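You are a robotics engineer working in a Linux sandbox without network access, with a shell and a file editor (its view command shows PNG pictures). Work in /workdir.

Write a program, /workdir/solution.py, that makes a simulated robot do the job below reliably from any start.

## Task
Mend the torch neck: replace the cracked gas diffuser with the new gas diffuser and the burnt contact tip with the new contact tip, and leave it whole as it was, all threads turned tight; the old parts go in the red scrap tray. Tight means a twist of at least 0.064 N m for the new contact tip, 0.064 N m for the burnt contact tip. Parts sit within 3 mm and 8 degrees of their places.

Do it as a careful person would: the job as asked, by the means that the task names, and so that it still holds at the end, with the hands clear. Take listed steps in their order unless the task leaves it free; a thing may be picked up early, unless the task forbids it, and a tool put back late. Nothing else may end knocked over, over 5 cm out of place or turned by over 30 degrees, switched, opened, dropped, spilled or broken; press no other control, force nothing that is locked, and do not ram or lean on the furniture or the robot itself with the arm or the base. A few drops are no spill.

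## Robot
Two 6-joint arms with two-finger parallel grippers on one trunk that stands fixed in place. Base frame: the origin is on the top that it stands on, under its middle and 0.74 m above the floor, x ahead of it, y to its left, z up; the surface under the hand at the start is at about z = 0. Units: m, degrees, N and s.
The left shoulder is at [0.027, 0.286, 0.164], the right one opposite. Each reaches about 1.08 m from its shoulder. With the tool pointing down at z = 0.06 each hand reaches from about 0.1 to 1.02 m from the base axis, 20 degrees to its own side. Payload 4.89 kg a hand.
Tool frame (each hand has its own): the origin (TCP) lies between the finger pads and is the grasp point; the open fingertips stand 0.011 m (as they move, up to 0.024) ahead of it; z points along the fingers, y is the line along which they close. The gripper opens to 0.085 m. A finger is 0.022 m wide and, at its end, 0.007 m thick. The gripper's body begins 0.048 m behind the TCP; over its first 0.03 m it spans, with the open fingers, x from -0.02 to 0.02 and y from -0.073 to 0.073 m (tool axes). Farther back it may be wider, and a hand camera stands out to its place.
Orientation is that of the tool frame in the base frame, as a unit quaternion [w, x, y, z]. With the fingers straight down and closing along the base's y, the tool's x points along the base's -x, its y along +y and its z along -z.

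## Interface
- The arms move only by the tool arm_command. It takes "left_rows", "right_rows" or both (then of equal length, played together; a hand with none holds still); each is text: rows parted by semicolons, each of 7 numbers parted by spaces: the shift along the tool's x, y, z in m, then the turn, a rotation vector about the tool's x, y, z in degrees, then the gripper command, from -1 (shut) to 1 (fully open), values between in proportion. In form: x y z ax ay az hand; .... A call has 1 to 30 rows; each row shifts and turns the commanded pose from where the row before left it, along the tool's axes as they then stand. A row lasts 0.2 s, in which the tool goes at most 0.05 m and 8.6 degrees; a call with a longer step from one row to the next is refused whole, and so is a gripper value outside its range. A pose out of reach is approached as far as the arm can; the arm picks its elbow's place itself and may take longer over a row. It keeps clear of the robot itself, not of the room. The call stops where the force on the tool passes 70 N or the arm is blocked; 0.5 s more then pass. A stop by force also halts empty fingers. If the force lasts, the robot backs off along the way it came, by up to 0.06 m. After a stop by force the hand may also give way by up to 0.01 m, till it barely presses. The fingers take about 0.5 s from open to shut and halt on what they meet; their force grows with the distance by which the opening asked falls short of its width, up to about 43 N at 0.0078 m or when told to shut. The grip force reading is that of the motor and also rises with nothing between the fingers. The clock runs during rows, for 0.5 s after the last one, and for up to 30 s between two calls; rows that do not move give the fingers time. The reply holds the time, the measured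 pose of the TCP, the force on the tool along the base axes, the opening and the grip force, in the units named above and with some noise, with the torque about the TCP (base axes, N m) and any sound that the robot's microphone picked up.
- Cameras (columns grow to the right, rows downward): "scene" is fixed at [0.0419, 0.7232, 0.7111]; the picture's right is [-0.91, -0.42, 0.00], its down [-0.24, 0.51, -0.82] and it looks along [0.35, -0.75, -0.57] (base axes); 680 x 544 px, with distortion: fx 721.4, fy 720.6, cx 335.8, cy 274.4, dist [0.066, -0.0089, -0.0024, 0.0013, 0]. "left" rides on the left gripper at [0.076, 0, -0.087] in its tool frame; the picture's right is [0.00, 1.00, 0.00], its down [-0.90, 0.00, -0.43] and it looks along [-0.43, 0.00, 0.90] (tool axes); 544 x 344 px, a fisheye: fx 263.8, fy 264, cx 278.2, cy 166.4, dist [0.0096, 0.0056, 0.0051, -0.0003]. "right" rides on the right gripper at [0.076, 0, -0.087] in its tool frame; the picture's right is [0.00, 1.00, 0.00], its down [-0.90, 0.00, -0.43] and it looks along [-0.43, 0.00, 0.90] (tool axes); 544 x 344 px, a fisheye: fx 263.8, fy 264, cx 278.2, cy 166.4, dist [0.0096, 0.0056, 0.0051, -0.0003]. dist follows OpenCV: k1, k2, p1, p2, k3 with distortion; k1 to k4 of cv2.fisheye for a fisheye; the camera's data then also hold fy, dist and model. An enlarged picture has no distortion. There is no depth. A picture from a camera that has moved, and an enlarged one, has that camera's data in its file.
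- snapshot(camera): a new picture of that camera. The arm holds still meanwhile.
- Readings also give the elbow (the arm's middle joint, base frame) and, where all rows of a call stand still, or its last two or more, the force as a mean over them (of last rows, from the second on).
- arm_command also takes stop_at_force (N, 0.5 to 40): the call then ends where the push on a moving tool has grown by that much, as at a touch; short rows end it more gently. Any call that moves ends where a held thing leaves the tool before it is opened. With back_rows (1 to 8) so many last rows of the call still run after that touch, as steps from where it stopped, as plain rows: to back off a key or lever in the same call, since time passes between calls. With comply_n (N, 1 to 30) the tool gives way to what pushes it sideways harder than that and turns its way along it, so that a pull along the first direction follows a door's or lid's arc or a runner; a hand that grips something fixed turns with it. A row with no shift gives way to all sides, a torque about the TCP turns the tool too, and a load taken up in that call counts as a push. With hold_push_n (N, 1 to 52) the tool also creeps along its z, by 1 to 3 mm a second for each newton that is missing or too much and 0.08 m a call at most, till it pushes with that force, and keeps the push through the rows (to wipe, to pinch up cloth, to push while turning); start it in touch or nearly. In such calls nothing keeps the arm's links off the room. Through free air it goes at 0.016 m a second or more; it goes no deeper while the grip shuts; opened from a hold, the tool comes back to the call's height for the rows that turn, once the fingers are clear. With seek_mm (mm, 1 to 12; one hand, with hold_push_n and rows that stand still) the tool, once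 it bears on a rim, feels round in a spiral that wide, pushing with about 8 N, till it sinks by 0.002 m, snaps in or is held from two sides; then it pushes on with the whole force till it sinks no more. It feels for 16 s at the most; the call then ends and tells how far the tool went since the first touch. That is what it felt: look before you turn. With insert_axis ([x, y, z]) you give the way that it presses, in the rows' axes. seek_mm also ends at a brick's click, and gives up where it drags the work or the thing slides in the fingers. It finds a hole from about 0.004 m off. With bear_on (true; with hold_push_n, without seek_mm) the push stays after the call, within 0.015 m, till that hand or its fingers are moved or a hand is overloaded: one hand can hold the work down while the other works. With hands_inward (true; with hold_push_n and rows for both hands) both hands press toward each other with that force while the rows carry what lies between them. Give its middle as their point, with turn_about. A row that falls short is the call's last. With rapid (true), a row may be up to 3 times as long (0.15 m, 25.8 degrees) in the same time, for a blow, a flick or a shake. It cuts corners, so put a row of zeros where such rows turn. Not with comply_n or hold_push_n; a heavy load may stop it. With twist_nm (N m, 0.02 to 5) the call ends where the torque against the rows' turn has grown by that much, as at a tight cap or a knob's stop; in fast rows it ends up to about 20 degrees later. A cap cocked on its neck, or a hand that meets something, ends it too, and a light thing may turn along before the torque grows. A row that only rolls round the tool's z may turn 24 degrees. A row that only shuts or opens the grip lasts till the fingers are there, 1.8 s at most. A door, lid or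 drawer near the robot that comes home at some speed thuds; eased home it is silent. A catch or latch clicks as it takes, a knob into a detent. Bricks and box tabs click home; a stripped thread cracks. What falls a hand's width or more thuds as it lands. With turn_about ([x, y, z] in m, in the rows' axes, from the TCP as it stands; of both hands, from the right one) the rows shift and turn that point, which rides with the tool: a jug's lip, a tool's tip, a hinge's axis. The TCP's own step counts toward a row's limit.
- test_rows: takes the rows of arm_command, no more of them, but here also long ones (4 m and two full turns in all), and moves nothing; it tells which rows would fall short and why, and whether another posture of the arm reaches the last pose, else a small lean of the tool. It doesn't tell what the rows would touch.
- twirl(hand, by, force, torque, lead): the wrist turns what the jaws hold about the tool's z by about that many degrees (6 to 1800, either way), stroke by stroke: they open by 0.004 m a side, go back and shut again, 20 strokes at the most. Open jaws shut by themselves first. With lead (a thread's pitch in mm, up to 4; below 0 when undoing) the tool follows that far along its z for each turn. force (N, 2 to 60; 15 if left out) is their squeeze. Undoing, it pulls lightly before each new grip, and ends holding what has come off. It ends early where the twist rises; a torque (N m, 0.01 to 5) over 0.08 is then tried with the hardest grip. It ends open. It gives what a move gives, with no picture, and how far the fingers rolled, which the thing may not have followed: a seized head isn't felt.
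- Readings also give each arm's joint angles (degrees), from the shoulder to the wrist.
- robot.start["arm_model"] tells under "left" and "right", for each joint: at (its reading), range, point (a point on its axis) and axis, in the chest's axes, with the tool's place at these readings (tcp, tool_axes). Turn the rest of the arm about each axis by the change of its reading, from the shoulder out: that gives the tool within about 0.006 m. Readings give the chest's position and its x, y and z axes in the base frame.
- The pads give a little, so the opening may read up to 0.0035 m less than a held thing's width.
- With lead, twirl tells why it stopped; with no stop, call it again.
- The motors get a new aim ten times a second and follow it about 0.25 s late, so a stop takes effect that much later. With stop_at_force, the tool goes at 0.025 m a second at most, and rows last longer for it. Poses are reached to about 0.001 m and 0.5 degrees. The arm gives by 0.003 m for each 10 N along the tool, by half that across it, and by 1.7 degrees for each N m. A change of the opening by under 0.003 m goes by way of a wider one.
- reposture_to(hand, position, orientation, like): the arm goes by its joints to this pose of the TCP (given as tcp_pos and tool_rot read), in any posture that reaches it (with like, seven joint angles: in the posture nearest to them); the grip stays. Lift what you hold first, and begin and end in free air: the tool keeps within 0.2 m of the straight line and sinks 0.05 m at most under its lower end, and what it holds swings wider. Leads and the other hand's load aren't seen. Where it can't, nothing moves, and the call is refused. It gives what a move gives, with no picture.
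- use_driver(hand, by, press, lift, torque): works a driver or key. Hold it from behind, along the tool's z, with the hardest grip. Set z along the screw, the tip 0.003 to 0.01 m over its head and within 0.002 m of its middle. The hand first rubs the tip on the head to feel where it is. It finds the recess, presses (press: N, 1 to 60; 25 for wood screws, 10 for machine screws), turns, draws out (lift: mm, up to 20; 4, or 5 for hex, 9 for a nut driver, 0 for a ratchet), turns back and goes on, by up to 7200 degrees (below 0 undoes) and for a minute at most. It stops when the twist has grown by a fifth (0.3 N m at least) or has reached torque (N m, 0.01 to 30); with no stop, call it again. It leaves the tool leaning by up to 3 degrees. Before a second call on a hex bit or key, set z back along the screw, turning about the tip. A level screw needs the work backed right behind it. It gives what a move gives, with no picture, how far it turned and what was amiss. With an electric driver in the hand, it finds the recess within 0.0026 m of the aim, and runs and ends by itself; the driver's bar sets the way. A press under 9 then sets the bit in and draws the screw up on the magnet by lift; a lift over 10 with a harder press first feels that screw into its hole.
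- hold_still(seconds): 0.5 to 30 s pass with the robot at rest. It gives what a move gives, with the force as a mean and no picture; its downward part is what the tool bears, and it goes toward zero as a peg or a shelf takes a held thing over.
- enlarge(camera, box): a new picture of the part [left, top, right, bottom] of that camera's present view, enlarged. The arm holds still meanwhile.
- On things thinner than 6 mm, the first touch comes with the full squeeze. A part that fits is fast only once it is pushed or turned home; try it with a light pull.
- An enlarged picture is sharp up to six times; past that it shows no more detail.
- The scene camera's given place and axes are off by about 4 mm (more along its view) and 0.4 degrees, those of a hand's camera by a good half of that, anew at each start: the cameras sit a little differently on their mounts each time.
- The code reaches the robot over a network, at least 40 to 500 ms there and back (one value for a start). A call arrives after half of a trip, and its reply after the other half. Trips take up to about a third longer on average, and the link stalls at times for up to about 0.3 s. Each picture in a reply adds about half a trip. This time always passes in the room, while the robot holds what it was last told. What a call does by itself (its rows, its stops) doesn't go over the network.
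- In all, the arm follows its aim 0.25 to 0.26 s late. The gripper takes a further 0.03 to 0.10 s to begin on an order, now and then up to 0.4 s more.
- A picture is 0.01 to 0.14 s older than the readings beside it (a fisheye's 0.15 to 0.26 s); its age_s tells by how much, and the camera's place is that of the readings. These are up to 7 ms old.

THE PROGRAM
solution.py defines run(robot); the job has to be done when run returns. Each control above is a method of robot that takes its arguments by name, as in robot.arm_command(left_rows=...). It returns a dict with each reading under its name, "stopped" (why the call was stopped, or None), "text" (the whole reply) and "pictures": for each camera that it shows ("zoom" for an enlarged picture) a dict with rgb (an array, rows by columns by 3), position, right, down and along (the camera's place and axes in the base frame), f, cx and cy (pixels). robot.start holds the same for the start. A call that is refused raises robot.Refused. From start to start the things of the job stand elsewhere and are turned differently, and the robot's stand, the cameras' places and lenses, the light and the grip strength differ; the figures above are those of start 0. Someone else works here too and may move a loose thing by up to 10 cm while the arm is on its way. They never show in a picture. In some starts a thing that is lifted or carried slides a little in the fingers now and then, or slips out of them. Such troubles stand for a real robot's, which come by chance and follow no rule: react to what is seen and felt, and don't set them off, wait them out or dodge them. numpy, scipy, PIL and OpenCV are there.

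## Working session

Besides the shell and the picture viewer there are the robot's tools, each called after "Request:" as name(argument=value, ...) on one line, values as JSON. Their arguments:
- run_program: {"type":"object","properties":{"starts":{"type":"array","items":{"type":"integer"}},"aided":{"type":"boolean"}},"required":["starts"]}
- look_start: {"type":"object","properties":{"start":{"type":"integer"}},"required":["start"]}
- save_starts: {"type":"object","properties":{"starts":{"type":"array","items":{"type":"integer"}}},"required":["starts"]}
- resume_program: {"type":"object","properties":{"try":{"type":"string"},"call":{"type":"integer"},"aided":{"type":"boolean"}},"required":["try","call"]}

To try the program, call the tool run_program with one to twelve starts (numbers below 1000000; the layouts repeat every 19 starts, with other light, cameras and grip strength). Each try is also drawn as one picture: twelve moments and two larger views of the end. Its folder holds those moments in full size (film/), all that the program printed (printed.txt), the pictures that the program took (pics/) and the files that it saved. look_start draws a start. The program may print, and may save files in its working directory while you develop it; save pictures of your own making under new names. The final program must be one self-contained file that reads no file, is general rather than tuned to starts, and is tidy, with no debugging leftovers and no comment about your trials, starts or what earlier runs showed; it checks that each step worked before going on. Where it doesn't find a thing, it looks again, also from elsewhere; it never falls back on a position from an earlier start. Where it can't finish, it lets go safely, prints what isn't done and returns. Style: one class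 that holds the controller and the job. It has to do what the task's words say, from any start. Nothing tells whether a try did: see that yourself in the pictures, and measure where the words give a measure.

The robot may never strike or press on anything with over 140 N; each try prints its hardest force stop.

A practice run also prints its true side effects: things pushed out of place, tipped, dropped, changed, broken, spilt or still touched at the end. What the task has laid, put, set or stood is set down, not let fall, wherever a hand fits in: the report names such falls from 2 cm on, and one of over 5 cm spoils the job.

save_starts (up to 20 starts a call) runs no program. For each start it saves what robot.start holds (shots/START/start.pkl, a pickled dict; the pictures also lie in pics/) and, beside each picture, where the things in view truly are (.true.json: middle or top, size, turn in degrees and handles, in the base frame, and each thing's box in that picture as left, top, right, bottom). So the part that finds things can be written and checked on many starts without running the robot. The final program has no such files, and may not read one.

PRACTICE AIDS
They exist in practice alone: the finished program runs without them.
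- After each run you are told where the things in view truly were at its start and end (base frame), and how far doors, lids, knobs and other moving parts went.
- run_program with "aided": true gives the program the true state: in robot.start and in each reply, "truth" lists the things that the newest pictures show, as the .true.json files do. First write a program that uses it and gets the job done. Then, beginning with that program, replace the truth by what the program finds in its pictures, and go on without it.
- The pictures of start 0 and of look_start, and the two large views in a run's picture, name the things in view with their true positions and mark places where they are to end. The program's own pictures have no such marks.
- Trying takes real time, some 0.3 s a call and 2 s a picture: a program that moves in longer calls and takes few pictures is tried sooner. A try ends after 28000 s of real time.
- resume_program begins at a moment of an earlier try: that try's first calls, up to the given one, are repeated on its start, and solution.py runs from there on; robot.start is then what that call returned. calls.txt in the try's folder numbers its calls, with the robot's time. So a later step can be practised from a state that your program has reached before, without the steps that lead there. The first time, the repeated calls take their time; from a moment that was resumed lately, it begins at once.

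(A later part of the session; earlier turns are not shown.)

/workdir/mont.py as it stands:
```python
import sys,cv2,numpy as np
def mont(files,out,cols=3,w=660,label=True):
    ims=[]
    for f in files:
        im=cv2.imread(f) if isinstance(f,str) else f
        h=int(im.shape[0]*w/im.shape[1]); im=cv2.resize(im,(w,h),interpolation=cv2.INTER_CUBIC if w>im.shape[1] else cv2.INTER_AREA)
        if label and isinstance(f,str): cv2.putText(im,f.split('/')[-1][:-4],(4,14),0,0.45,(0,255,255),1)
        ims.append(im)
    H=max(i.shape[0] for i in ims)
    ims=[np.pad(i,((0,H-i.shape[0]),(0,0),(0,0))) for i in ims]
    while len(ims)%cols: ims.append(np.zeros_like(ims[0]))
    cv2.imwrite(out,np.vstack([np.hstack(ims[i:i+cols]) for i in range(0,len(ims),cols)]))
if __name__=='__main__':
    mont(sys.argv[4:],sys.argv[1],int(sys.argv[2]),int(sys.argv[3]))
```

```bash
cd /workdir && sed -n 1,420p src/c_class.py
```

```text
# ---------------------------------------------------------------------- the controller and the job

class TorchMender:
    """Drives the robot through the repair. A step that fails raises RuntimeError and is taken up again."""

    def __init__(self, robot):
        self.robot, self.state = robot, robot.start
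        self.aim, self.opening = self.tool(), OPEN
        self.held = self.hold = None
        picture = robot.start["pictures"]["right"]
        self.picture_size = np.array(picture["rgb"].shape[1::-1])
        self.camera = np.linalg.inv(self.tool()) @ camera_of(picture)
        self.mount = np.eye(4)
        self.lens = make_view(picture, camera_of(picture), self.mount)
        self.surveys = 0
        self.table = self.stand = self.tray = self.peg_plate = self.leaflet = self.collar = None
        self.parts = [SimpleNamespace(name=name, shape=shape, colour=colour, pose=None) for name, shape, colour in (
            ("gas nozzle", NOZZLE, COPPER),
            ("burnt contact tip", TIP, BURNT), ("cracked gas diffuser", DIFFUSER, SCORCHED),
            ("new contact tip", TIP, COPPER), ("new gas diffuser", DIFFUSER, WHITE))]
        self.nozzle, self.old_tip, self.old_diffuser, self.new_tip, self.new_diffuser = self.parts

    # Moving

    def call(self, control, **arguments):
        reply = getattr(self.robot, control)(**arguments)
        if "right_tcp_pos" in reply:
            self.state = reply
        return reply

    def tool(self, hand="right"):
        w, x, y, z = self.state[hand + "_tool_rot"]
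        return pose_of(self.state[hand + "_tcp_pos"], Rotation.from_quat([x, y, z, w]).as_matrix())

    def play(self, hand, poses, **options):
        """Lead a tool from the first pose through the others; gives the reason if it stopped."""
        for first in range(0, len(poses) - 1, 30):
            rows = rows_through(poses[first:first + 31], self.opening)
            stopped = self.call("arm_command", **{hand + "_rows": rows}, **options)["stopped"]
            if stopped:
                return stopped
        return None

    def follow(self, poses, **options):
        """As play, for the right tool. Rows count from its aim, which it misses a little every time."""
        stopped = self.play("right", [self.aim, *poses], **options)
        on_course = not stopped and "hold_push_n" not in options and distance(self.tool(), poses[-1]) < 0.008
        self.aim = poses[-1] if on_course else self.tool()
        if self.held and self.state["right_gripper_width"] < (self.held.shape.width - 4) * MM:
            name, self.held = self.held.name, None
            raise RuntimeError(f"the {name} slipped out of the fingers")
        return stopped

    def move(self, goal, step=0.045):
        stopped = self.follow(between(self.aim, goal, step))
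        if stopped or distance(self.tool(), goal) > 0.012:
            raise RuntimeError(stopped or "the arm fell short of its aim")

    def settle(self, goal):
        """Go slowly to a pose near by, and correct a part of what the arm misses it by."""
        for _ in range(3):
            if distance(self.tool(), goal) < 0.8 * MM and distance(self.aim, goal) < 0.8 * MM:
                return
            self.aim = shifted(self.aim, 0.4 * (self.tool() - self.aim)[:3, 3])
            self.move(goal, 0.003)

    def press(self, goal, force, step=0.002):
        """Go toward a pose until the push has grown by force; tells whether it did."""
        return bool(self.follow(between(self.aim, goal, step), stop_at_force=force))

    def set_fingers(self, opening):
        self.opening = opening
        self.follow([self.aim])

    def park_left_arm(self):
        """Swing the left arm back, out of the right one's way."""
        tool, base = self.tool("left"), ARM_BASES["left"]
        outward = unit((tool[:3, 3] - base) * [1, 1, 0])
        raised = pose_of(base + 0.36 * outward + 0.55 * UP, tool[:3, :3])
        arc = [turned(raised, a * UP, base) for a in np.linspace(0, 140 - bearing(outward), 30)[1:]]
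        if self.play("left", [tool, *between(tool, raised, 0.045)]) or self.play("left", [raised, *arc]):
            raise RuntimeError("the left arm was stopped")

    # Planning

    def obstacles(self, reaching_for=None):
        """All that the hand keeps off, as balls, but for the part that it reaches for."""
        on_torch = reaching_for is not None and self.is_on_torch(reaching_for)
        bodies = [(self.stand, STAND.body), (None if on_torch else self.stand, STEM), (self.tray, TRAY.body),
                  (self.peg_plate, PEG_PLATE.body), (self.leaflet, LEAFLET.body)]
        fixtures = [np.column_stack([placed(pose, body[:, :3]), body[:, 3]])
                    for pose, body in bodies if pose is not None]
        parts = [balls_of(part.shape, part.pose) for part in self.parts if part.pose is not None
                 and part is not reaching_for and not (on_torch and self.is_on_torch(part))]
        return np.vstack([TRUNK, *fixtures, *parts])

    def room(self, tool, obstacles, opening=None):
        load = balls_of(self.held.shape, tool @ self.hold) if self.held else None
        return gaps(tool, opening or self.state["right_gripper_width"], obstacles, load)

    def is_clear(self, way, obstacles):
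        """Whether a way keeps its distance, or next to its ends at least as much as they have."""
        stops = [self.aim, *way]
        needs = [np.minimum(self.room(stop, obstacles), CLEARANCE) for stop in stops]
        return (all(need.min() == CLEARANCE for need in needs[1:-1]) and all(
            np.all(self.room(pose, obstacles) > np.minimum(needs[k], needs[k + 1]) - 1.5 * MM)
            for k in range(len(way)) for pose in between(stops[k], stops[k + 1], 0.015)))

    def can_reach(self, way):
        poses = [self.aim]
        for goal in way:
            leg = between(poses[-1], goal, 0.05)
            poses += leg[::-(len(leg) // 5 + 1)][::-1]
        return "every row is in reach" in self.call("test_rows", right_rows=rows_through(poses, self.opening))["text"]

    def route(self, goal, *beyond):
        """Stops on a clear way to goal, from where the poses beyond are in reach too; or None."""
        start, obstacles = self.aim, self.obstacles()
        ways = [[goal]]
        for z in (0.12, 0.2, 0.28, 0.36):
            up, over = (at_height(pose, max(z, pose[2, 3])) for pose in (start, goal))
            ways.append([up, over, goal])
        lowest = next((way for way in ways if self.is_clear(way, obstacles)), None)
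        if lowest is None or self.can_reach([*lowest, *beyond]):
            return lowest
        up, over = (at_height(pose, max(0.3, pose[2, 3])) for pose in (start, goal))
        midway = hand_pose([0.27, np.clip((up[1, 3] + over[1, 3]) / 2, -0.12, 0.25), 0.3], heading_of(over))
        detour = [up, midway, over, goal]
        return detour if self.is_clear(detour, obstacles) and self.can_reach([*detour, *beyond]) else None

    def approach(self, options):
        """Go to the first pose of the first option (a list of poses) that can be run through."""
        refused = []
        for poses in options:
            wrist = backed(poses[-1], WRIST_BEHIND_TCP)
            if sum(distance(wrist, other) < 0.04 for other in refused) >= 3:
                continue
            way = self.route(*poses)
            if way:
                for stop in way:
                    if not np.allclose(stop, self.aim):
                        self.move(stop)
                return poses
            refused.append(wrist)
        raise RuntimeError("there is no clear way within reach")

    def ranked(self, options, obstacles, opening=None, sighted=None):
        """Options (a cost and its poses) that touch nothing, the roomiest and handiest first."""
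        scored = []
        for cost, poses in options:
            room = np.min([self.room(pose, obstacles, opening) for pose in poses], 0)[:9]
            tool = poses[-1]
            if room.min() < 0 or abs(heading_of(tool) - pan_of(tool)) > 168:
                continue
            wrist = backed(tool, WRIST_BEHIND_TCP)[:2, 3]
            cost += (np.maximum(1 - room / 0.015, 0).sum() + abs(heading_of(tool) - heading_of(self.tool())) / 200
                     + 30 * max(0, 0.33 - np.linalg.norm(wrist - ARM_BASES["right"][:2])))
            if sighted is not None:
                line = np.linspace(sighted, (poses[0] @ self.camera)[:3, 3], 30)[2:]
                cost += 200 * max(0, 0.015 - (cdist(line, obstacles[:, :3]) - obstacles[:, 3]).min())
            scored.append((cost, poses))
        return [poses for _, poses in sorted(scored, key=lambda item: item[0])]

    def surface_under(self, point):
        """The point below another on the table, a plate or the tray's floor."""
        height = max([0] + [z for pose, half_x, half_y, z in (
            (self.stand, 0.04, 0.0775, 0.008), (self.peg_plate, 0.045, 0.045, 0.012),
            (self.tray, 0.055, 0.04, TRAY_FLOOR)) if pose is not None and lies_within(pose, half_x, half_y, point)])
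        return np.array([*point[:2], height + self.collar[2] - COLLAR_HEIGHT])

    def free_spots(self):
        """Points of the bare table with much room round them, best first."""
        spots = grid(range(140, 381, 20), range(-200, 301, 20), [0], 0)[:, :3]
        obstacles = self.obstacles()
        parts = np.array([part.pose[:2, 3] for part in self.parts if part.pose is not None] + [self.collar[:2]])
        room = (cdist(spots[:, :2], obstacles[:, :2]) - obstacles[:, 3]).min(1)
        worth = (np.minimum(room, 0.075) + np.minimum(cdist(spots[:, :2], parts).min(1), 0.11)
                 - 0.05 * np.linalg.norm(spots - self.tool()[:3, 3], axis=1) - 0.2 * np.maximum(0.2 - spots[:, 0], 0))
        chosen = []
        for k in np.argsort(-worth):
            if room[k] > 0.03 and all(np.linalg.norm(spots[k] - other) > 0.045 for other in chosen):
                chosen.append(self.surface_under(spots[k]))
        return chosen[:4]

    # Seeing

    def picture(self, point=None, radius=None):
        """A view from the hand's camera: all of it, or enlarged on a ball round a point."""
        self.call("hold_still", seconds=0.5)
        camera = self.tool() @ self.camera
        if point is None:
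            return make_view(self.call("snapshot", camera="right")["pictures"]["right"], camera, self.mount)
        self.lens.pose = camera @ self.mount
        half = np.clip(radius / np.linalg.norm(point - camera[:3, 3]) * self.lens.focal[0], 45, 150)
        centre = np.clip(project(self.lens, point), half + 1, self.picture_size - half - 1)
        box = [int(v) for v in (*(centre - half), *(centre + half))]
        return make_view(self.call("enlarge", camera="right", box=box)["pictures"]["zoom"], camera, self.mount)

    def overlook(self, point, height=0.33):
        """Bring the camera over a point, which it then sees clear of the fingers."""
        offset = self.camera[:3, 3] + [-0.16 * height, 0, height]
        options = [(abs(lean) / 15, [hand_pose(point, heading, lean) @ pose_of(-offset)])
                   for heading in range(-90, 211, 30) for lean in (0, -15, 15)]
        self.approach(self.ranked(options, self.obstacles(), sighted=point + 0.05 * UP))

    def survey(self):
        """Look over the table, each time from other places, and find the larger things anew."""
        aside = (0, 1, -1)[self.surveys % 3]
        self.surveys += 1
        views = []
        for x, y, heading in SURVEY_STATIONS:
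            self.approach([[hand_pose([x + 0.03 * k, y + 0.05 * k, 0.42], heading + 25 * k, 12)]
                           for k in (aside, 0.5, 0)])
            views.append(self.picture())
        seen = [(view, project(view, TABLE[70:260:4, 40:120:4])) for view in views]
        self.table = np.median(np.vstack([sample(v.rgb, pixels)[in_picture(v, pixels)] for v, pixels in seen]), 0)
        self.tray, self.peg_plate, self.leaflet = (self.spot(views, f) for f in (TRAY, PEG_PLATE, LEAFLET))
        return views

    def spot(self, views, fixture):
        pose, score = scan(views, self.table, fixture)
        return pose if score > 0.3 else None

    def match(self, view, part, guesses, reach, freedom, basis=np.eye(3), normal=UP):
        """A part's pose in a view, near one of the guesses; None if it doesn't show there."""
        best = max((fit([view], part.shape, pose, freedom, basis)
                    for pose in hunt(view, part.shape, guesses, reach, normal)), key=lambda found: found.support)
        tone = tone_at(view, self.table, part.shape, best.pose)
        colour = max((COPPER, WHITE, BURNT, SCORCHED), key=lambda c: likeness(tone, c))
        fits_colour = part is self.held or colour is part.colour or {colour, part.colour} == {BURNT, SCORCHED}
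        return best.pose if best.support > LEAST_SUPPORT and fits_colour else None

    def sight_resting(self, part, point, reach):
        """Look for a loose part, standing or lying, within reach of a point."""
        guesses = resting_poses(part.shape, self.surface_under(point))
        view = self.picture(middle_of(part.shape, guesses[0]), reach + 0.6 * length_of(part.shape))
        return self.match(view, part, guesses, reach, (3, 3, 0.1, 0.001, 0.001, 8))

    def sight_on_torch(self, part):
        """Look from the side whether a part sits on the torch, at home or higher."""
        home = self.home_of(part)
        middle = middle_of(part.shape, home)
        guesses = [shifted(home @ pose_of(axes=turn(a * UP)), z * UP)
                   for a in range(0, 60, 12 if part.shape.hexagon else 60) for z in (0, 0.012)]
        for heading in (60, 0):
            tool = backed(hand_pose(middle, heading, -25), 0.04 + 0.8 * length_of(part.shape))
            self.approach([[turned(tool, a * UP, middle)] for a in (0, 30, -30, 60)])
            view = self.picture(middle + 0.005 * UP, 0.02 + 0.5 * length_of(part.shape))
            normal = unit((view.pose[:3, 3] - middle) * [1, 1, 0])
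            pose = self.match(view, part, guesses, 0.012, (0.03, 0.03, 3, 0.001, 0.001, 8), normal=normal)
            if pose is not None and np.linalg.norm(pose[:2, 3] - self.collar[:2]) < 0.003:
                return pose
        return None

    def sight_in_hand(self):
        """See how the held part sits in the fingers by now; tells whether it showed.

        Depth shows poorly, so the part counts as slid or tilted only if it clearly is.
        """
        part, tool = self.held, self.tool()
        known, axes = tool @ self.hold, tool[:3, :3]
        view = self.picture(middle_of(part.shape, known), 0.012 + 0.55 * length_of(part.shape))
        view.gripper = tool
        guesses = [turned(known, a * axes[:, 1], placed(known, UP * part.shape.grip * MM)) for a in range(-24, 25, 4)]
        pose = self.match(view, part, guesses, 0.012, (1, 0.5, 3, 0.001, 4, 0.001), axes, axes[:, 0])
        if pose is None:
            return False
        if angle_between(pose[:3, 2], known[:3, 2]) < 3.5:
            middle = middle_of(part.shape, known)
            level = back_project(view, project(view, middle_of(part.shape, pose)), middle, axes[:, 2])
            has_slid = np.linalg.norm(level - middle) > 0.002
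            guess = shifted(known, (middle_of(part.shape, pose) if has_slid else level) - middle)
            pose = fit([view], part.shape, guess, (1, 0.5, 3 if has_slid else 0.001, 0.001, 0.001, 0.001), axes).pose
        self.hold = np.linalg.inv(tool) @ pose
        return True

    def find(self, part, views=None):
        """Search for a part whose place isn't known: on the torch, then all over the table."""
        if views is None:
            part.pose = self.sight_on_torch(part)
        for _ in range(3):
            if part.pose is not None:
                return
            spots = likely_spots(views or self.survey(), self.table, part, self.leaflet, 5)
            views = None
            for point in spots:
                self.overlook(point)
                part.pose = self.sight_resting(part, point, 0.01 + 0.4 * length_of(part.shape))
                if part.pose is not None:
                    return
        raise RuntimeError(f"the {part.name} is nowhere to be seen")

    def find_tray(self):
        if self.tray is not None:
            self.overlook(self.tray[:3, 3])
            self.tray = self.spot([self.picture()], TRAY)
        if self.tray is None:
            self.survey()
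        if self.tray is None:
            raise RuntimeError("the scrap tray is nowhere to be seen")

    def find_torch(self, views):
        """Find the stand, and the end of it over which the nozzle is."""
        stand = self.spot(views, STAND)
        if stand is None:
            raise RuntimeError("the torch is nowhere to be seen")
        ends = [stand, stand @ pose_of(axes=turn(180 * UP))]
        necks = [pose_of(placed(end, NECK_ON_STAND)) for end in ends]
        centre = stand[:3, 3] + 0.15 * UP
        self.overlook(centre, 0.27)
        pose = self.match(self.picture(centre, 0.08), self.nozzle, necks, 0.015, (3, 3, 0.1, 0.001, 0.001, 0.001))
        if pose is None:
            raise RuntimeError("the gas nozzle doesn't show on the torch")
        self.stand = ends[int(distance(pose, necks[1]) < distance(pose, necks[0]))]
        self.nozzle.pose = pose

    def calibrate(self):
        """See the nozzle from all round, which gives both the torch's axis and the camera's mount."""
        guess, upright = self.nozzle.pose, (3, 3, 5, 0.001, 0.001, 0.001)
        top = placed(guess, UP * length_of(NOZZLE))
        views, rows, shifts = [], [0.1 * np.eye(6)], [np.zeros(6)]
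        for heading, lean, away in CALIBRATION_VIEWS:
            self.approach([[backed(hand_pose(top, heading + a, lean), away)] for a in (0, 25, -25)])
            view = self.picture(top - 0.015 * UP, 0.036)
            pose = self.match(view, self.nozzle, [backed(guess, z) for z in (-0.008, 0, 0.008)], 0.015, upright)
            if pose is not None:
                views.append(view)
                rows.append(np.hstack([np.eye(3), -view.pose[:3, :3] @ view.aim[:3, :3].T]))
                shifts.append(pose[:3, 3] - guess[:3, 3])
        if len(views) < 3:
            raise RuntimeError("the gas nozzle doesn't show well enough to measure it")
        shift = np.linalg.lstsq(np.vstack(rows), np.concatenate(shifts), rcond=None)[0]
        found = fit(views, NOZZLE, shifted(guess, shift[:3]), upright, mount=self.mount @ pose_of(shift[3:]))
        if found.support < LEAST_SUPPORT:
            raise RuntimeError("the views of the gas nozzle don't agree")
        self.mount, self.collar = found.mount, found.pose[:3, 3]
        self.stand = shifted(self.stand, self.collar - placed(self.stand, NECK_ON_STAND))
        for part in (self.nozzle, self.old_tip, self.old_diffuser):
            part.pose = self.home_of(part)

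    # Handling

    def home_of(self, part):
        return pose_of(self.collar + UP * part.shape.seat * MM, self.stand[:3, :3])

    def is_on_torch(self, part):
        return (part.pose is not None and part.pose[2, 3] > COLLAR_HEIGHT / 2
                and np.linalg.norm(part.pose[:2, 3] - self.collar[:2]) < 0.005)

    def is_in_tray(self, part):
        return (part.pose is not None and not self.is_on_torch(part)
                and lies_within(self.tray, 0.052, 0.037, middle_of(part.shape, part.pose)))

    def torch_top(self):
        """The height over the collar of the highest thing on the torch."""
        return max([STEM_TOP] + [part.pose[2, 3] + length_of(part.shape) - self.collar[2]
                                 for part in self.parts if self.is_on_torch(part)])

    def foot_height(self):
        """The height of the held part's foot over the collar."""
        return (self.tool() @ self.hold)[2, 3] - self.collar[2]

    def holding_at(self, foot, heading):
        """The tool's pose that has the held part upright on a point."""
        tool = pose_of(foot) @ np.linalg.inv(self.hold)
        return turned(tool, (heading + 90 - bearing(tool[:3, 1])) * UP, foot)

    def grasps(self, part):
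        """The ways to take a part, each a standoff and a grasp; those along its axis first."""
        shape, pose = part.shape, part.pose
        if is_standing(pose):
            headings = bearing(pose[:3, 0]) + np.arange(0, 360, 60 if shape.hexagon else 15)
            leans = [0] if self.is_on_torch(part) else [0, -12, 12, -24, 24, -36, 36]
        else:
            headings, leans = bearing(pose[:3, 2]) + np.array([0, 180]), [0, -20, 20, -45, 45]
        options = []
        for heading, lean in product(headings, leans):
            grasp = grasp_on(shape, pose, heading, lean)
            skew = skew_of(np.linalg.inv(grasp) @ head_up(shape, pose, grasp))
            cost = abs(lean) / 12 if part.colour in (BURNT, SCORCHED) else skew / 12 + 2 * (skew > 4) + 4 * (skew > 50)
            options.append((cost, [standoff_of(shape, pose, grasp), grasp]))
        return self.ranked(options, self.obstacles(part), (shape.width + 14) * MM, middle_of(shape, pose))

    def reach_round(self, part, grasp):
        """Bring the open fingers down round a part from the standoff."""
        if not self.press(grasp, 5, 0.005):
            self.settle(grasp)
        elif distance(self.tool(), grasp) > 0.005:
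            raise RuntimeError(f"the fingers met something on the way to the {part.name}")

    def grip(self, part):
        self.set_fingers(0)
        if abs(self.state["right_gripper_width"] / MM - part.shape.width) > 3:
            part.pose = None
            raise RuntimeError(f"the fingers didn't close on the {part.name}")
        self.hold = np.linalg.inv(self.tool()) @ head_up(part.shape, part.pose, self.tool())
        self.hold[1, 3] -= middle_of(part.shape, self.hold)[1]
        self.held, part.pose = part, None

    def let_go(self):
        """Open the fingers and draw them clear of the part."""
        part, self.held = self.held, None
        part.pose = self.tool() @ self.hold
        self.set_fingers((part.shape.width + 12) * MM)
        self.move(standoff_of(part.shape, part.pose, self.aim), 0.012)

    def pick_up(self, part):
        """Take a loose part, once two looks agree on its place."""
        self.set_fingers((part.shape.width + 14) * MM)
        for _ in range(5):
            before = part.pose
            _, grasp = self.approach(self.grasps(part))
            part.pose = self.sight_resting(part, middle_of(part.shape, before), 0.012)
            if part.pose is None:
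                raise RuntimeError(f"the {part.name} isn't where it was")
            shift = middle_of(part.shape, part.pose) - middle_of(part.shape, before)
            if np.linalg.norm(shift) < 0.002 and abs(part.pose[:3, 2] @ before[:3, 2]) > 0.99:
                self.reach_round(part, shifted(grasp, shift))
```

```bash
cd /workdir && sed -n 421,900p src/c_class.py; cat src/shim.py; cat dev.sh ed.py
```

```text
                self.grip(part)
                self.move(backed(shifted(self.aim, 0.012 * UP), 0.02), 0.008)
                return
        raise RuntimeError(f"the {part.name} doesn't keep still")

    def twirl(self, way, **options):
        """Turn the tip in (1) or out (-1) until the robot has a reason to stop; gives that reason."""
        for _ in range(5):
            reply = self.call("twirl", hand="right", by=1800 * way, lead=THREAD_PITCH_MM * way, force=25, **options)
            if reply["stopped"]:
                break
        self.aim = self.tool()
        self.opening = 0 if reply["right_finger_force"] > 8 else reply["right_gripper_width"]
        return reply["stopped"] or "the tip turns without end"

    def take_off(self, part):
        """Take a part off the torch: the tip is unscrewed, the others are pulled."""
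        self.set_fingers((part.shape.width + 14) * MM)
        self.reach_round(part, self.approach(self.grasps(part))[1])
        if part.shape is TIP:
            hold = np.linalg.inv(self.tool()) @ part.pose
            stopped = self.twirl(-1)
            part.pose = self.tool() @ hold
            if "come off" not in stopped:
                raise RuntimeError(f"the {part.name} didn't come off: {stopped}")
        self.grip(part)
        rise = self.torch_top() + CLEARANCE - self.foot_height()
        if self.press(shifted(self.aim, rise * UP), 30 if part.shape is NOZZLE else 12, 0.004):
            self.let_go()
            raise RuntimeError(f"the {part.name} is stuck")

    def take(self, part):
        """Get a part into the hand from wherever it is."""
        if self.held is part:
            return
        if part.pose is None:
            self.find(part)
        if self.is_on_torch(part):
            self.take_off(part)
        else:
            self.pick_up(part)

    def set_down(self, spots, leans, rise):
        """Lower the held part onto one of the spots by feel, and let go of it.

        It is stood up unless it lies too far across the fingers for that.
        """
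        shape, options = self.held.shape, []
        for (rank, spot), heading, lean in product(enumerate(spots), range(0, 360, 30), leans):
            tool = self.holding_at(spot, heading) if skew_of(self.hold) < 55 else hand_pose(spot, heading)
            tool = turned(tool, lean * tool[:3, 1], spot)
            balls = balls_of(shape, tool @ self.hold)
            tool = shifted(tool, (spot - balls[:, :3].mean(0)) * [1, 1, 0])
            tool = shifted(tool, UP * (spot[2] - lowest_of(shape, tool @ self.hold)))
            options.append((0.5 * rank + abs(lean) / 12, [shifted(tool, rise * UP), shifted(tool, 0.002 * UP)]))
        _, down = self.approach(self.ranked(options, self.obstacles(), (shape.width + 12) * MM))
        touched = self.press(shifted(down, -0.012 * UP), 3.5)
        if not touched or self.tool()[2, 3] - down[2, 3] > 0.016:
            raise RuntimeError(f"the {self.held.name} didn't come to rest where it should")
        self.let_go()

    def put_aside(self):
        self.sight_in_hand()
        self.set_down(self.free_spots(), [0], 0.025)

    def bring_over_torch(self, part, heading):
        """Carry a part over the torch, held straight; set it down and take it anew if it isn't."""
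        for _ in range(4):
            self.take(part)
            if skew_of(self.hold) < 4:
                over = self.collar + UP * (self.torch_top() + 0.02)
                self.approach([[self.holding_at(over, heading + a)] for a in (0, -30, -60)])
                if self.sight_in_hand() and skew_of(self.hold) < 4:
                    return
            self.put_aside()
        raise RuntimeError(f"the {part.name} doesn't sit straight in the fingers")

    def lower_onto_torch(self, goal, tolerance):
        """Lower the held part until its foot is at goal over the collar, feeling round where it bears on a rim."""
        self.settle(self.holding_at(self.collar + UP * (self.torch_top() + 0.005), heading_of(self.aim)))
        for _ in range(4):
            self.press(shifted(self.aim, UP * (goal - 0.005 - self.foot_height())), 4, 0.003)
            if self.foot_height() > goal + tolerance:
                self.follow([self.aim], hold_push_n=8, seek_mm=3, insert_axis=(-self.aim[2, :3]).tolist())
            if self.foot_height() < goal + tolerance:
                return
            self.settle(self.holding_at(self.collar + UP * (self.foot_height() + 0.004), heading_of(self.aim)))
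        raise RuntimeError(f"the {self.held.name} doesn't go on")

    def is_home(self, part, tolerance):
        """Look whether a part sits on the torch as low as it should."""
        part.pose = self.sight_on_torch(part)
        return part.pose is not None and part.pose[2, 3] - self.home_of(part)[2, 3] < tolerance

    def start_thread(self):
        """Give the held tip most of a turn under a light push; tells whether a pull then finds it caught."""
        span = heading_of(self.aim) - pan_of(self.aim) + 165
        self.follow([turned(self.aim, -a * UP, self.collar) for a in np.arange(8, span, 8)],
                    hold_push_n=3, twist_nm=TIGHTENING_TORQUE)
        return self.press(shifted(self.aim, 0.008 * UP), 6, 0.001)

    # The job

    def look_round(self):
        views = self.survey()
        if self.collar is None:
            self.find_torch(views)
            self.calibrate()
        for part in (self.new_tip, self.new_diffuser):
            self.find(part, views)

    def remove_nozzle(self):
        self.take(self.nozzle)
        self.put_aside()

    def scrap(self, part):
        self.take(part)
        self.find_tray()
        self.set_down([self.surface_under(placed(self.tray, [x, 0, 0])) for x in (-0.022, 0.022, 0)],
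                      [0, -12, 12, -24, 24], 0.038)
        self.find_tray()
        if not self.is_in_tray(part):
            raise RuntimeError(f"the {part.name} isn't in the tray")

    def fit_diffuser(self):
        part = self.new_diffuser
        self.bring_over_torch(part, 50)
        self.lower_onto_torch(DIFFUSER.seat * MM, 0.003)
        self.let_go()
        if not self.is_home(part, 0.002):
            raise RuntimeError("the new gas diffuser isn't seated")

    def fit_tip(self):
        part = self.new_tip
        self.bring_over_torch(part, pan_of(hand_pose(self.collar, 0)) + 160)
        self.lower_onto_torch(STEM_TOP - 0.002, 0.001)
        if not self.start_thread():
            raise RuntimeError("the thread of the new contact tip didn't catch")
        self.let_go()
        part.pose[:2, 3] = self.collar[:2]
        self.reach_round(part, self.approach(self.grasps(part))[1])
        stopped = self.twirl(1, torque=TIGHTENING_TORQUE)
        self.set_fingers((TIP.width + 14) * MM)
        self.move(standoff_of(TIP, part.pose, self.aim), 0.012)
        if not self.is_home(part, 0.001) or "torque" not in stopped:
            raise RuntimeError(f"the new contact tip isn't tight: {stopped}")

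    def fit_nozzle(self):
        part = self.nozzle
        self.bring_over_torch(part, 50)
        self.lower_onto_torch(0.014, 0.004)
        self.press(shifted(self.aim, -UP * (self.foot_height() + 0.014)), 35)
        self.let_go()
        if not self.is_home(part, 0.001):
            raise RuntimeError("the gas nozzle isn't seated")

    def back_away(self):
        """After a mishap: let things come to rest, then raise the hand with whatever comes freely."""
        self.call("hold_still", seconds=2)
        if not self.held:
            self.set_fingers(min(OPEN, max(self.state["right_gripper_width"] + 0.01, 0.03)))
        if self.aim[2, 3] < 0.3 and self.press(backed(self.aim, 0.06), 15, 0.005) and self.held:
            self.let_go()

    def persevere(self, step):
        """Take a step, and take it up again after a mishap; tells whether it got done."""
        for attempt in range(6):
            try:
                if attempt:
                    self.back_away()
                step()
                return True
            except (RuntimeError, self.robot.Refused) as trouble:
                print("Trouble:", trouble)
        return False

    def mend(self):
        steps = [
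            ("move the left arm aside", self.park_left_arm),
            ("find the torch and the new parts", self.look_round),
            ("take the gas nozzle off", self.remove_nozzle),
            ("scrap the burnt contact tip", lambda: self.scrap(self.old_tip)),
            ("scrap the cracked gas diffuser", lambda: self.scrap(self.old_diffuser)),
            ("fit the new gas diffuser", self.fit_diffuser),
            ("screw the new contact tip in", self.fit_tip),
            ("put the gas nozzle back on", self.fit_nozzle)]
        while steps and self.persevere(steps[0][1]):
            steps.pop(0)
        self.persevere(self.withdraw)
        print("Not done: " + "; ".join(name for name, _ in steps) if steps else "The torch neck is mended.")

    def withdraw(self):
        if self.held:
            self.put_aside()
        self.approach([[at_height(self.aim, max(0.34, self.aim[2, 3]))]])


def run(robot):
    TorchMender(robot).mend()


# ---- dev shim
import re, builtins, pickle, time, traceback, sys
np.set_printoptions(precision=4, suppress=True, linewidth=200)
_f = open('out.txt', 'w')
_LOG = []
def log(*a): builtins.print(*a, file=_f, flush=True)
def print(*a): log('##', *a); builtins.print(*a)
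def f1(v, n=1): return '[' + ' '.join('%.*f' % (n, x) for x in v) + ']'
_fit, _match = fit, TorchMender.match
_last = []
def fit(*a, **k):
    r = _fit(*a, **k); _last.append(r); return r
class Dev(TorchMender):
    n = 0
    T = {}
    def call(s, control, **a):
        who = [f.name for f in traceback.extract_stack()[:-1] if f.name not in ('call', 'play', 'follow', 'run', 'mend', 'persevere', '<lambda>', '<module>') and hasattr(TorchMender, f.name)]
        r = super().call(control, **a); s.n += 1
        for t in r.get('truth', []): s.T[t['name']] = t
        if control == 'test_rows':
            if 'every row' not in r['text']: log(s.n, 'test_rows', r['text'][:160].replace('\n', ' '))
        elif control in ('snapshot', 'enlarge'):
            c = dict(list(r['pictures'].values())[0]); c['png'] = cv2.imencode('.jpg', c.pop('rgb')[..., ::-1], [cv2.IMWRITE_JPEG_QUALITY, 97])[1]
            _LOG.append(dict(tag='/'.join(who), n=s.n, cam=c, truth=r.get('truth', []), tool=s.tool(), mount=s.mount, camera=s.tool() @ s.camera, table=s.table, w=s.state['right_gripper_width'], fits=[]))
        elif control != 'hold_still':
            t = s.tool()
            log(s.n, '%.0f' % r['time_s'], '/'.join(who[-3:]), f1(t[:3, 3] * 1000), 'h%.0f l%.0f' % (heading_of(t), angle_between(-UP, t[:3, 2])), 'F', f1(r['right_force']), 'Tz %.2f' % r['right_wrist_torque'][2], 'w %.1f' % (r['right_gripper_width'] * 1000),
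                ('foot %.1f' % (s.foot_height() * 1000)) if s.held else '', re.sub(r'stopped in row (\d+) .right hand.: the force on the tool changed by.*', r'STOP\1', r['stopped'] or '')[:120], r.get('heard') or '', r.get('fingers rolled') or '', ('SEEK ' + ' | '.join(l for l in r['text'].split('\n') if not l.startswith(('time_s','left_','right_','chest')))) if 'seek_mm' in a else '')
        return r
    def match(s, view, part, guesses, *a, **k):
        _last.clear(); t0 = time.time()
        p = _match(s, view, part, guesses, *a, **k)
        b = max(_last, key=lambda r: r.support); t = s.T.get(part.name)
        tone = tone_at(view, s.table, part.shape, b.pose)
        e = ''
        if t and 'centre' in t: e = 'err ' + f1((middle_of(part.shape, b.pose) - t['centre']) * 1000) + ' tilt %s' % t.get('tilt')
        log('   MATCH', len(_LOG) - 1, part.name, 'OK' if p is not None else 'FAIL', 'sup', f1([r.support for r in _last], 2), f1(middle_of(part.shape, b.pose) * 1000), 'tilt %.1f' % angle_between(UP, b.pose[:3, 2]), 'tone', f1(tone, 2), e, '%.1fs' % (time.time() - t0))
        _LOG[-1]['fits'].append((part.name, b.pose, b.support, p is not None, guesses, a, k))
        return p
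    def sight_in_hand(s):
        h0 = s.hold.copy(); ok = super().sight_in_hand()
        log('   HOLD', s.held.name, ok, f1(middle_of(s.held.shape, h0) * 1000), '->', f1(middle_of(s.held.shape, s.hold) * 1000), 'skew %.1f' % skew_of(s.hold))
        return ok
    def calibrate(s):
        super().calibrate(); log('   CALIB', f1(s.collar * 1000), f1(s.mount[:3, 3] * 1000), f1(turn_of(s.mount[:3, :3]), 2), 'sup %.2f' % _last[-1].support)
    def spot(s, views, fixture):
        pose, score = scan(views, s.table, fixture); log('   SCAN', fixture.colour.tone, f1(pose[:2, 3] * 1000), '%.0f' % bearing(pose[:3, 0]), '%.2f' % score)
        return pose if score > 0.3 else None
def run(robot):
    d = Dev(robot); t0 = time.time()
    try:
        d.mend()
    except Exception:
        print(traceback.format_exc())
    print('calls', d.n, 'pics', len(_LOG), 'time', d.state['time_s'], 'real %.0f' % (time.time() - t0))
    pickle.dump(_LOG, open('log.pkl', 'wb'))
cat src/a_model.py src/b_vision.py src/c_class.py > core.py
cat core.py src/shim.py $1 > solution.py
python3 -m py_compile solution.py
import re
def sub(path,old,new,count=1):
    s=open(path).read(); assert s.count(old)>=1,(path,old[:60]); open(path,'w').write(s.replace(old,new,count))
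def method(name,new,path='src/c_class.py'):
    s=open(path).read(); m=re.search(r'\n    def '+name+r'\(.*?(?=\n\n    def |\n\n    # |\n\n\ndef )',s,re.S); assert m,name
    open(path,'w').write(s[:m.start()]+('\n'+new.strip('\n') if new else '').rstrip('\n')+s[m.end()+(0 if new else 1):])
def func(name,new,path):
    s=open(path).read()+'\n\ndef '; m=re.search(r'\ndef '+name+r'\(.*?(?=\n\n\ndef |\n\n\n# )',s,re.S); assert m,name
    s=s[:m.start()]+'\n'+new.strip('\n')+s[m.end():]; open(path,'w').write(s[:-6])
A,B,C='src/a_model.py','src/b_vision.py','src/c_class.py'
```

```bash
cd /workdir && ls runs | tail -8; grep -n "##\|test_rows" runs/023_start194/out.txt | head -30; echo; grep -n "##\|test_rows" runs/023_start200/out.txt | head -30; cat tr.py; cat ov.py
```

```text
020_start205
020_start208
021_start190
022_start190
023_start190
023_start191
023_start194
023_start200
72:## Trouble: there is no clear way within reach
76:## Trouble: there is no clear way within reach
80:## Trouble: there is no clear way within reach
83:## Trouble: there is no clear way within reach
86:## Trouble: there is no clear way within reach
89:## Trouble: there is no clear way within reach
90:## Not done: fit the new gas diffuser; screw the new contact tip in; put the gas nozzle back on
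91:## calls 124 pics 16 time 283.6 real 336

19:## Trouble: there is no clear way within reach
25:50 test_rows right hand would fall short: row 2, 3, 4 (row 2: joint 3 at its end (1 is at the shoulder); short by 0.009 m and 12.0 degrees; no clear posture reaches the last
26:51 test_rows right hand would fall short: row 10, 11 (row 10: joint 3 at its end (1 is at the shoulder); short by 0.011 m and 1.0 degrees; no clear posture reaches the last 
40:## Trouble: there is no clear way within reach
59:## Trouble: there is no clear way within reach
78:## Trouble: there is no clear way within reach
84:157 test_rows right hand would fall short: row 2, 3, 4 (row 2: joint 3 at its end (1 is at the shoulder); short by 0.009 m and 12.0 degrees; no clear posture reaches the last
85:158 test_rows right hand would fall short: row 10, 11 (row 10: joint 3 at its end (1 is at the shoulder); short by 0.011 m and 1.0 degrees; no clear posture reaches the last 
99:## Trouble: there is no clear way within reach
118:## Trouble: there is no clear way within reach
120:## Not done: find the torch and the new parts; take the gas nozzle off; scrap the burnt contact tip; scrap the cracked gas diffuser; fit the new gas diffuser; screw the new contact tip in; put the gas nozzle back on
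121:## calls 215 pics 48 time 269.8 real 360
import json,pickle,sys
def truth(i):
    d={}
    for c in ('scene','left','right'):
        for t in json.load(open(f'shots/{i}/pics/000_{c}.true.json'))['things']:
            d.setdefault(t['name'],t)
    return d
if __name__=='__main__':
  for i in range(19):
    s=pickle.load(open(f'shots/{i}/start.pkl','rb'))
    print(i,'scene',s['pictures']['scene']['position'],'L',s['left_tcp_pos'],'R',s['right_tcp_pos'],s['chest position'])
    for n,t in truth(i).items():
        print('    ',n,t.get('centre',t.get('top')),t['size'],t['yaw'],t.get('foot_top_z',''))
import sys,pickle,cv2,numpy as np
from core import *
from mont import mont
SH={'gas nozzle':NOZZLE,'new gas diffuser':DIFFUSER,'cracked gas diffuser':DIFFUSER,'new contact tip':TIP,'burnt contact tip':TIP}
def loadrun(run):
    L=pickle.load(open(run+'/log.pkl','rb'))
    for e in L:
        e['cam']['rgb']=cv2.imdecode(e['cam'].pop('png'),1)[...,::-1].copy(); e['T']={t['name']:t for t in e['truth']}
    return L
def view_of(e): return make_view(e['cam'],e['camera'],e['mount'])
def overlay(e,fits=None,label=''):
    im=e['cam']['rgb'][...,::-1].copy(); v=view_of(e)
    for f in (e['fits'] if fits is None else fits):
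        _,px,_=drawn_edges(v,SH[f[0]],f[1],1.2)
        for p in px: cv2.circle(im,(int(p[0]*16),int(p[1]*16)),16,(0,255,0) if f[3] else (0,0,255),-1,cv2.LINE_AA,4)
        label+=' %.2f'%f[2]
    cv2.putText(im,label+' '+e['tag'].split('/')[-2] if '/' in e['tag'] else label,(5,22),0,0.7,(0,255,255),2)
    return im
if __name__=='__main__':
    L=loadrun(sys.argv[1]); idx=[int(a) for a in sys.argv[4:]] or range(len(L))
    mont([overlay(L[i],label=str(i)) for i in idx],'pics/a.png',int(sys.argv[2]),int(sys.argv[3]))
```

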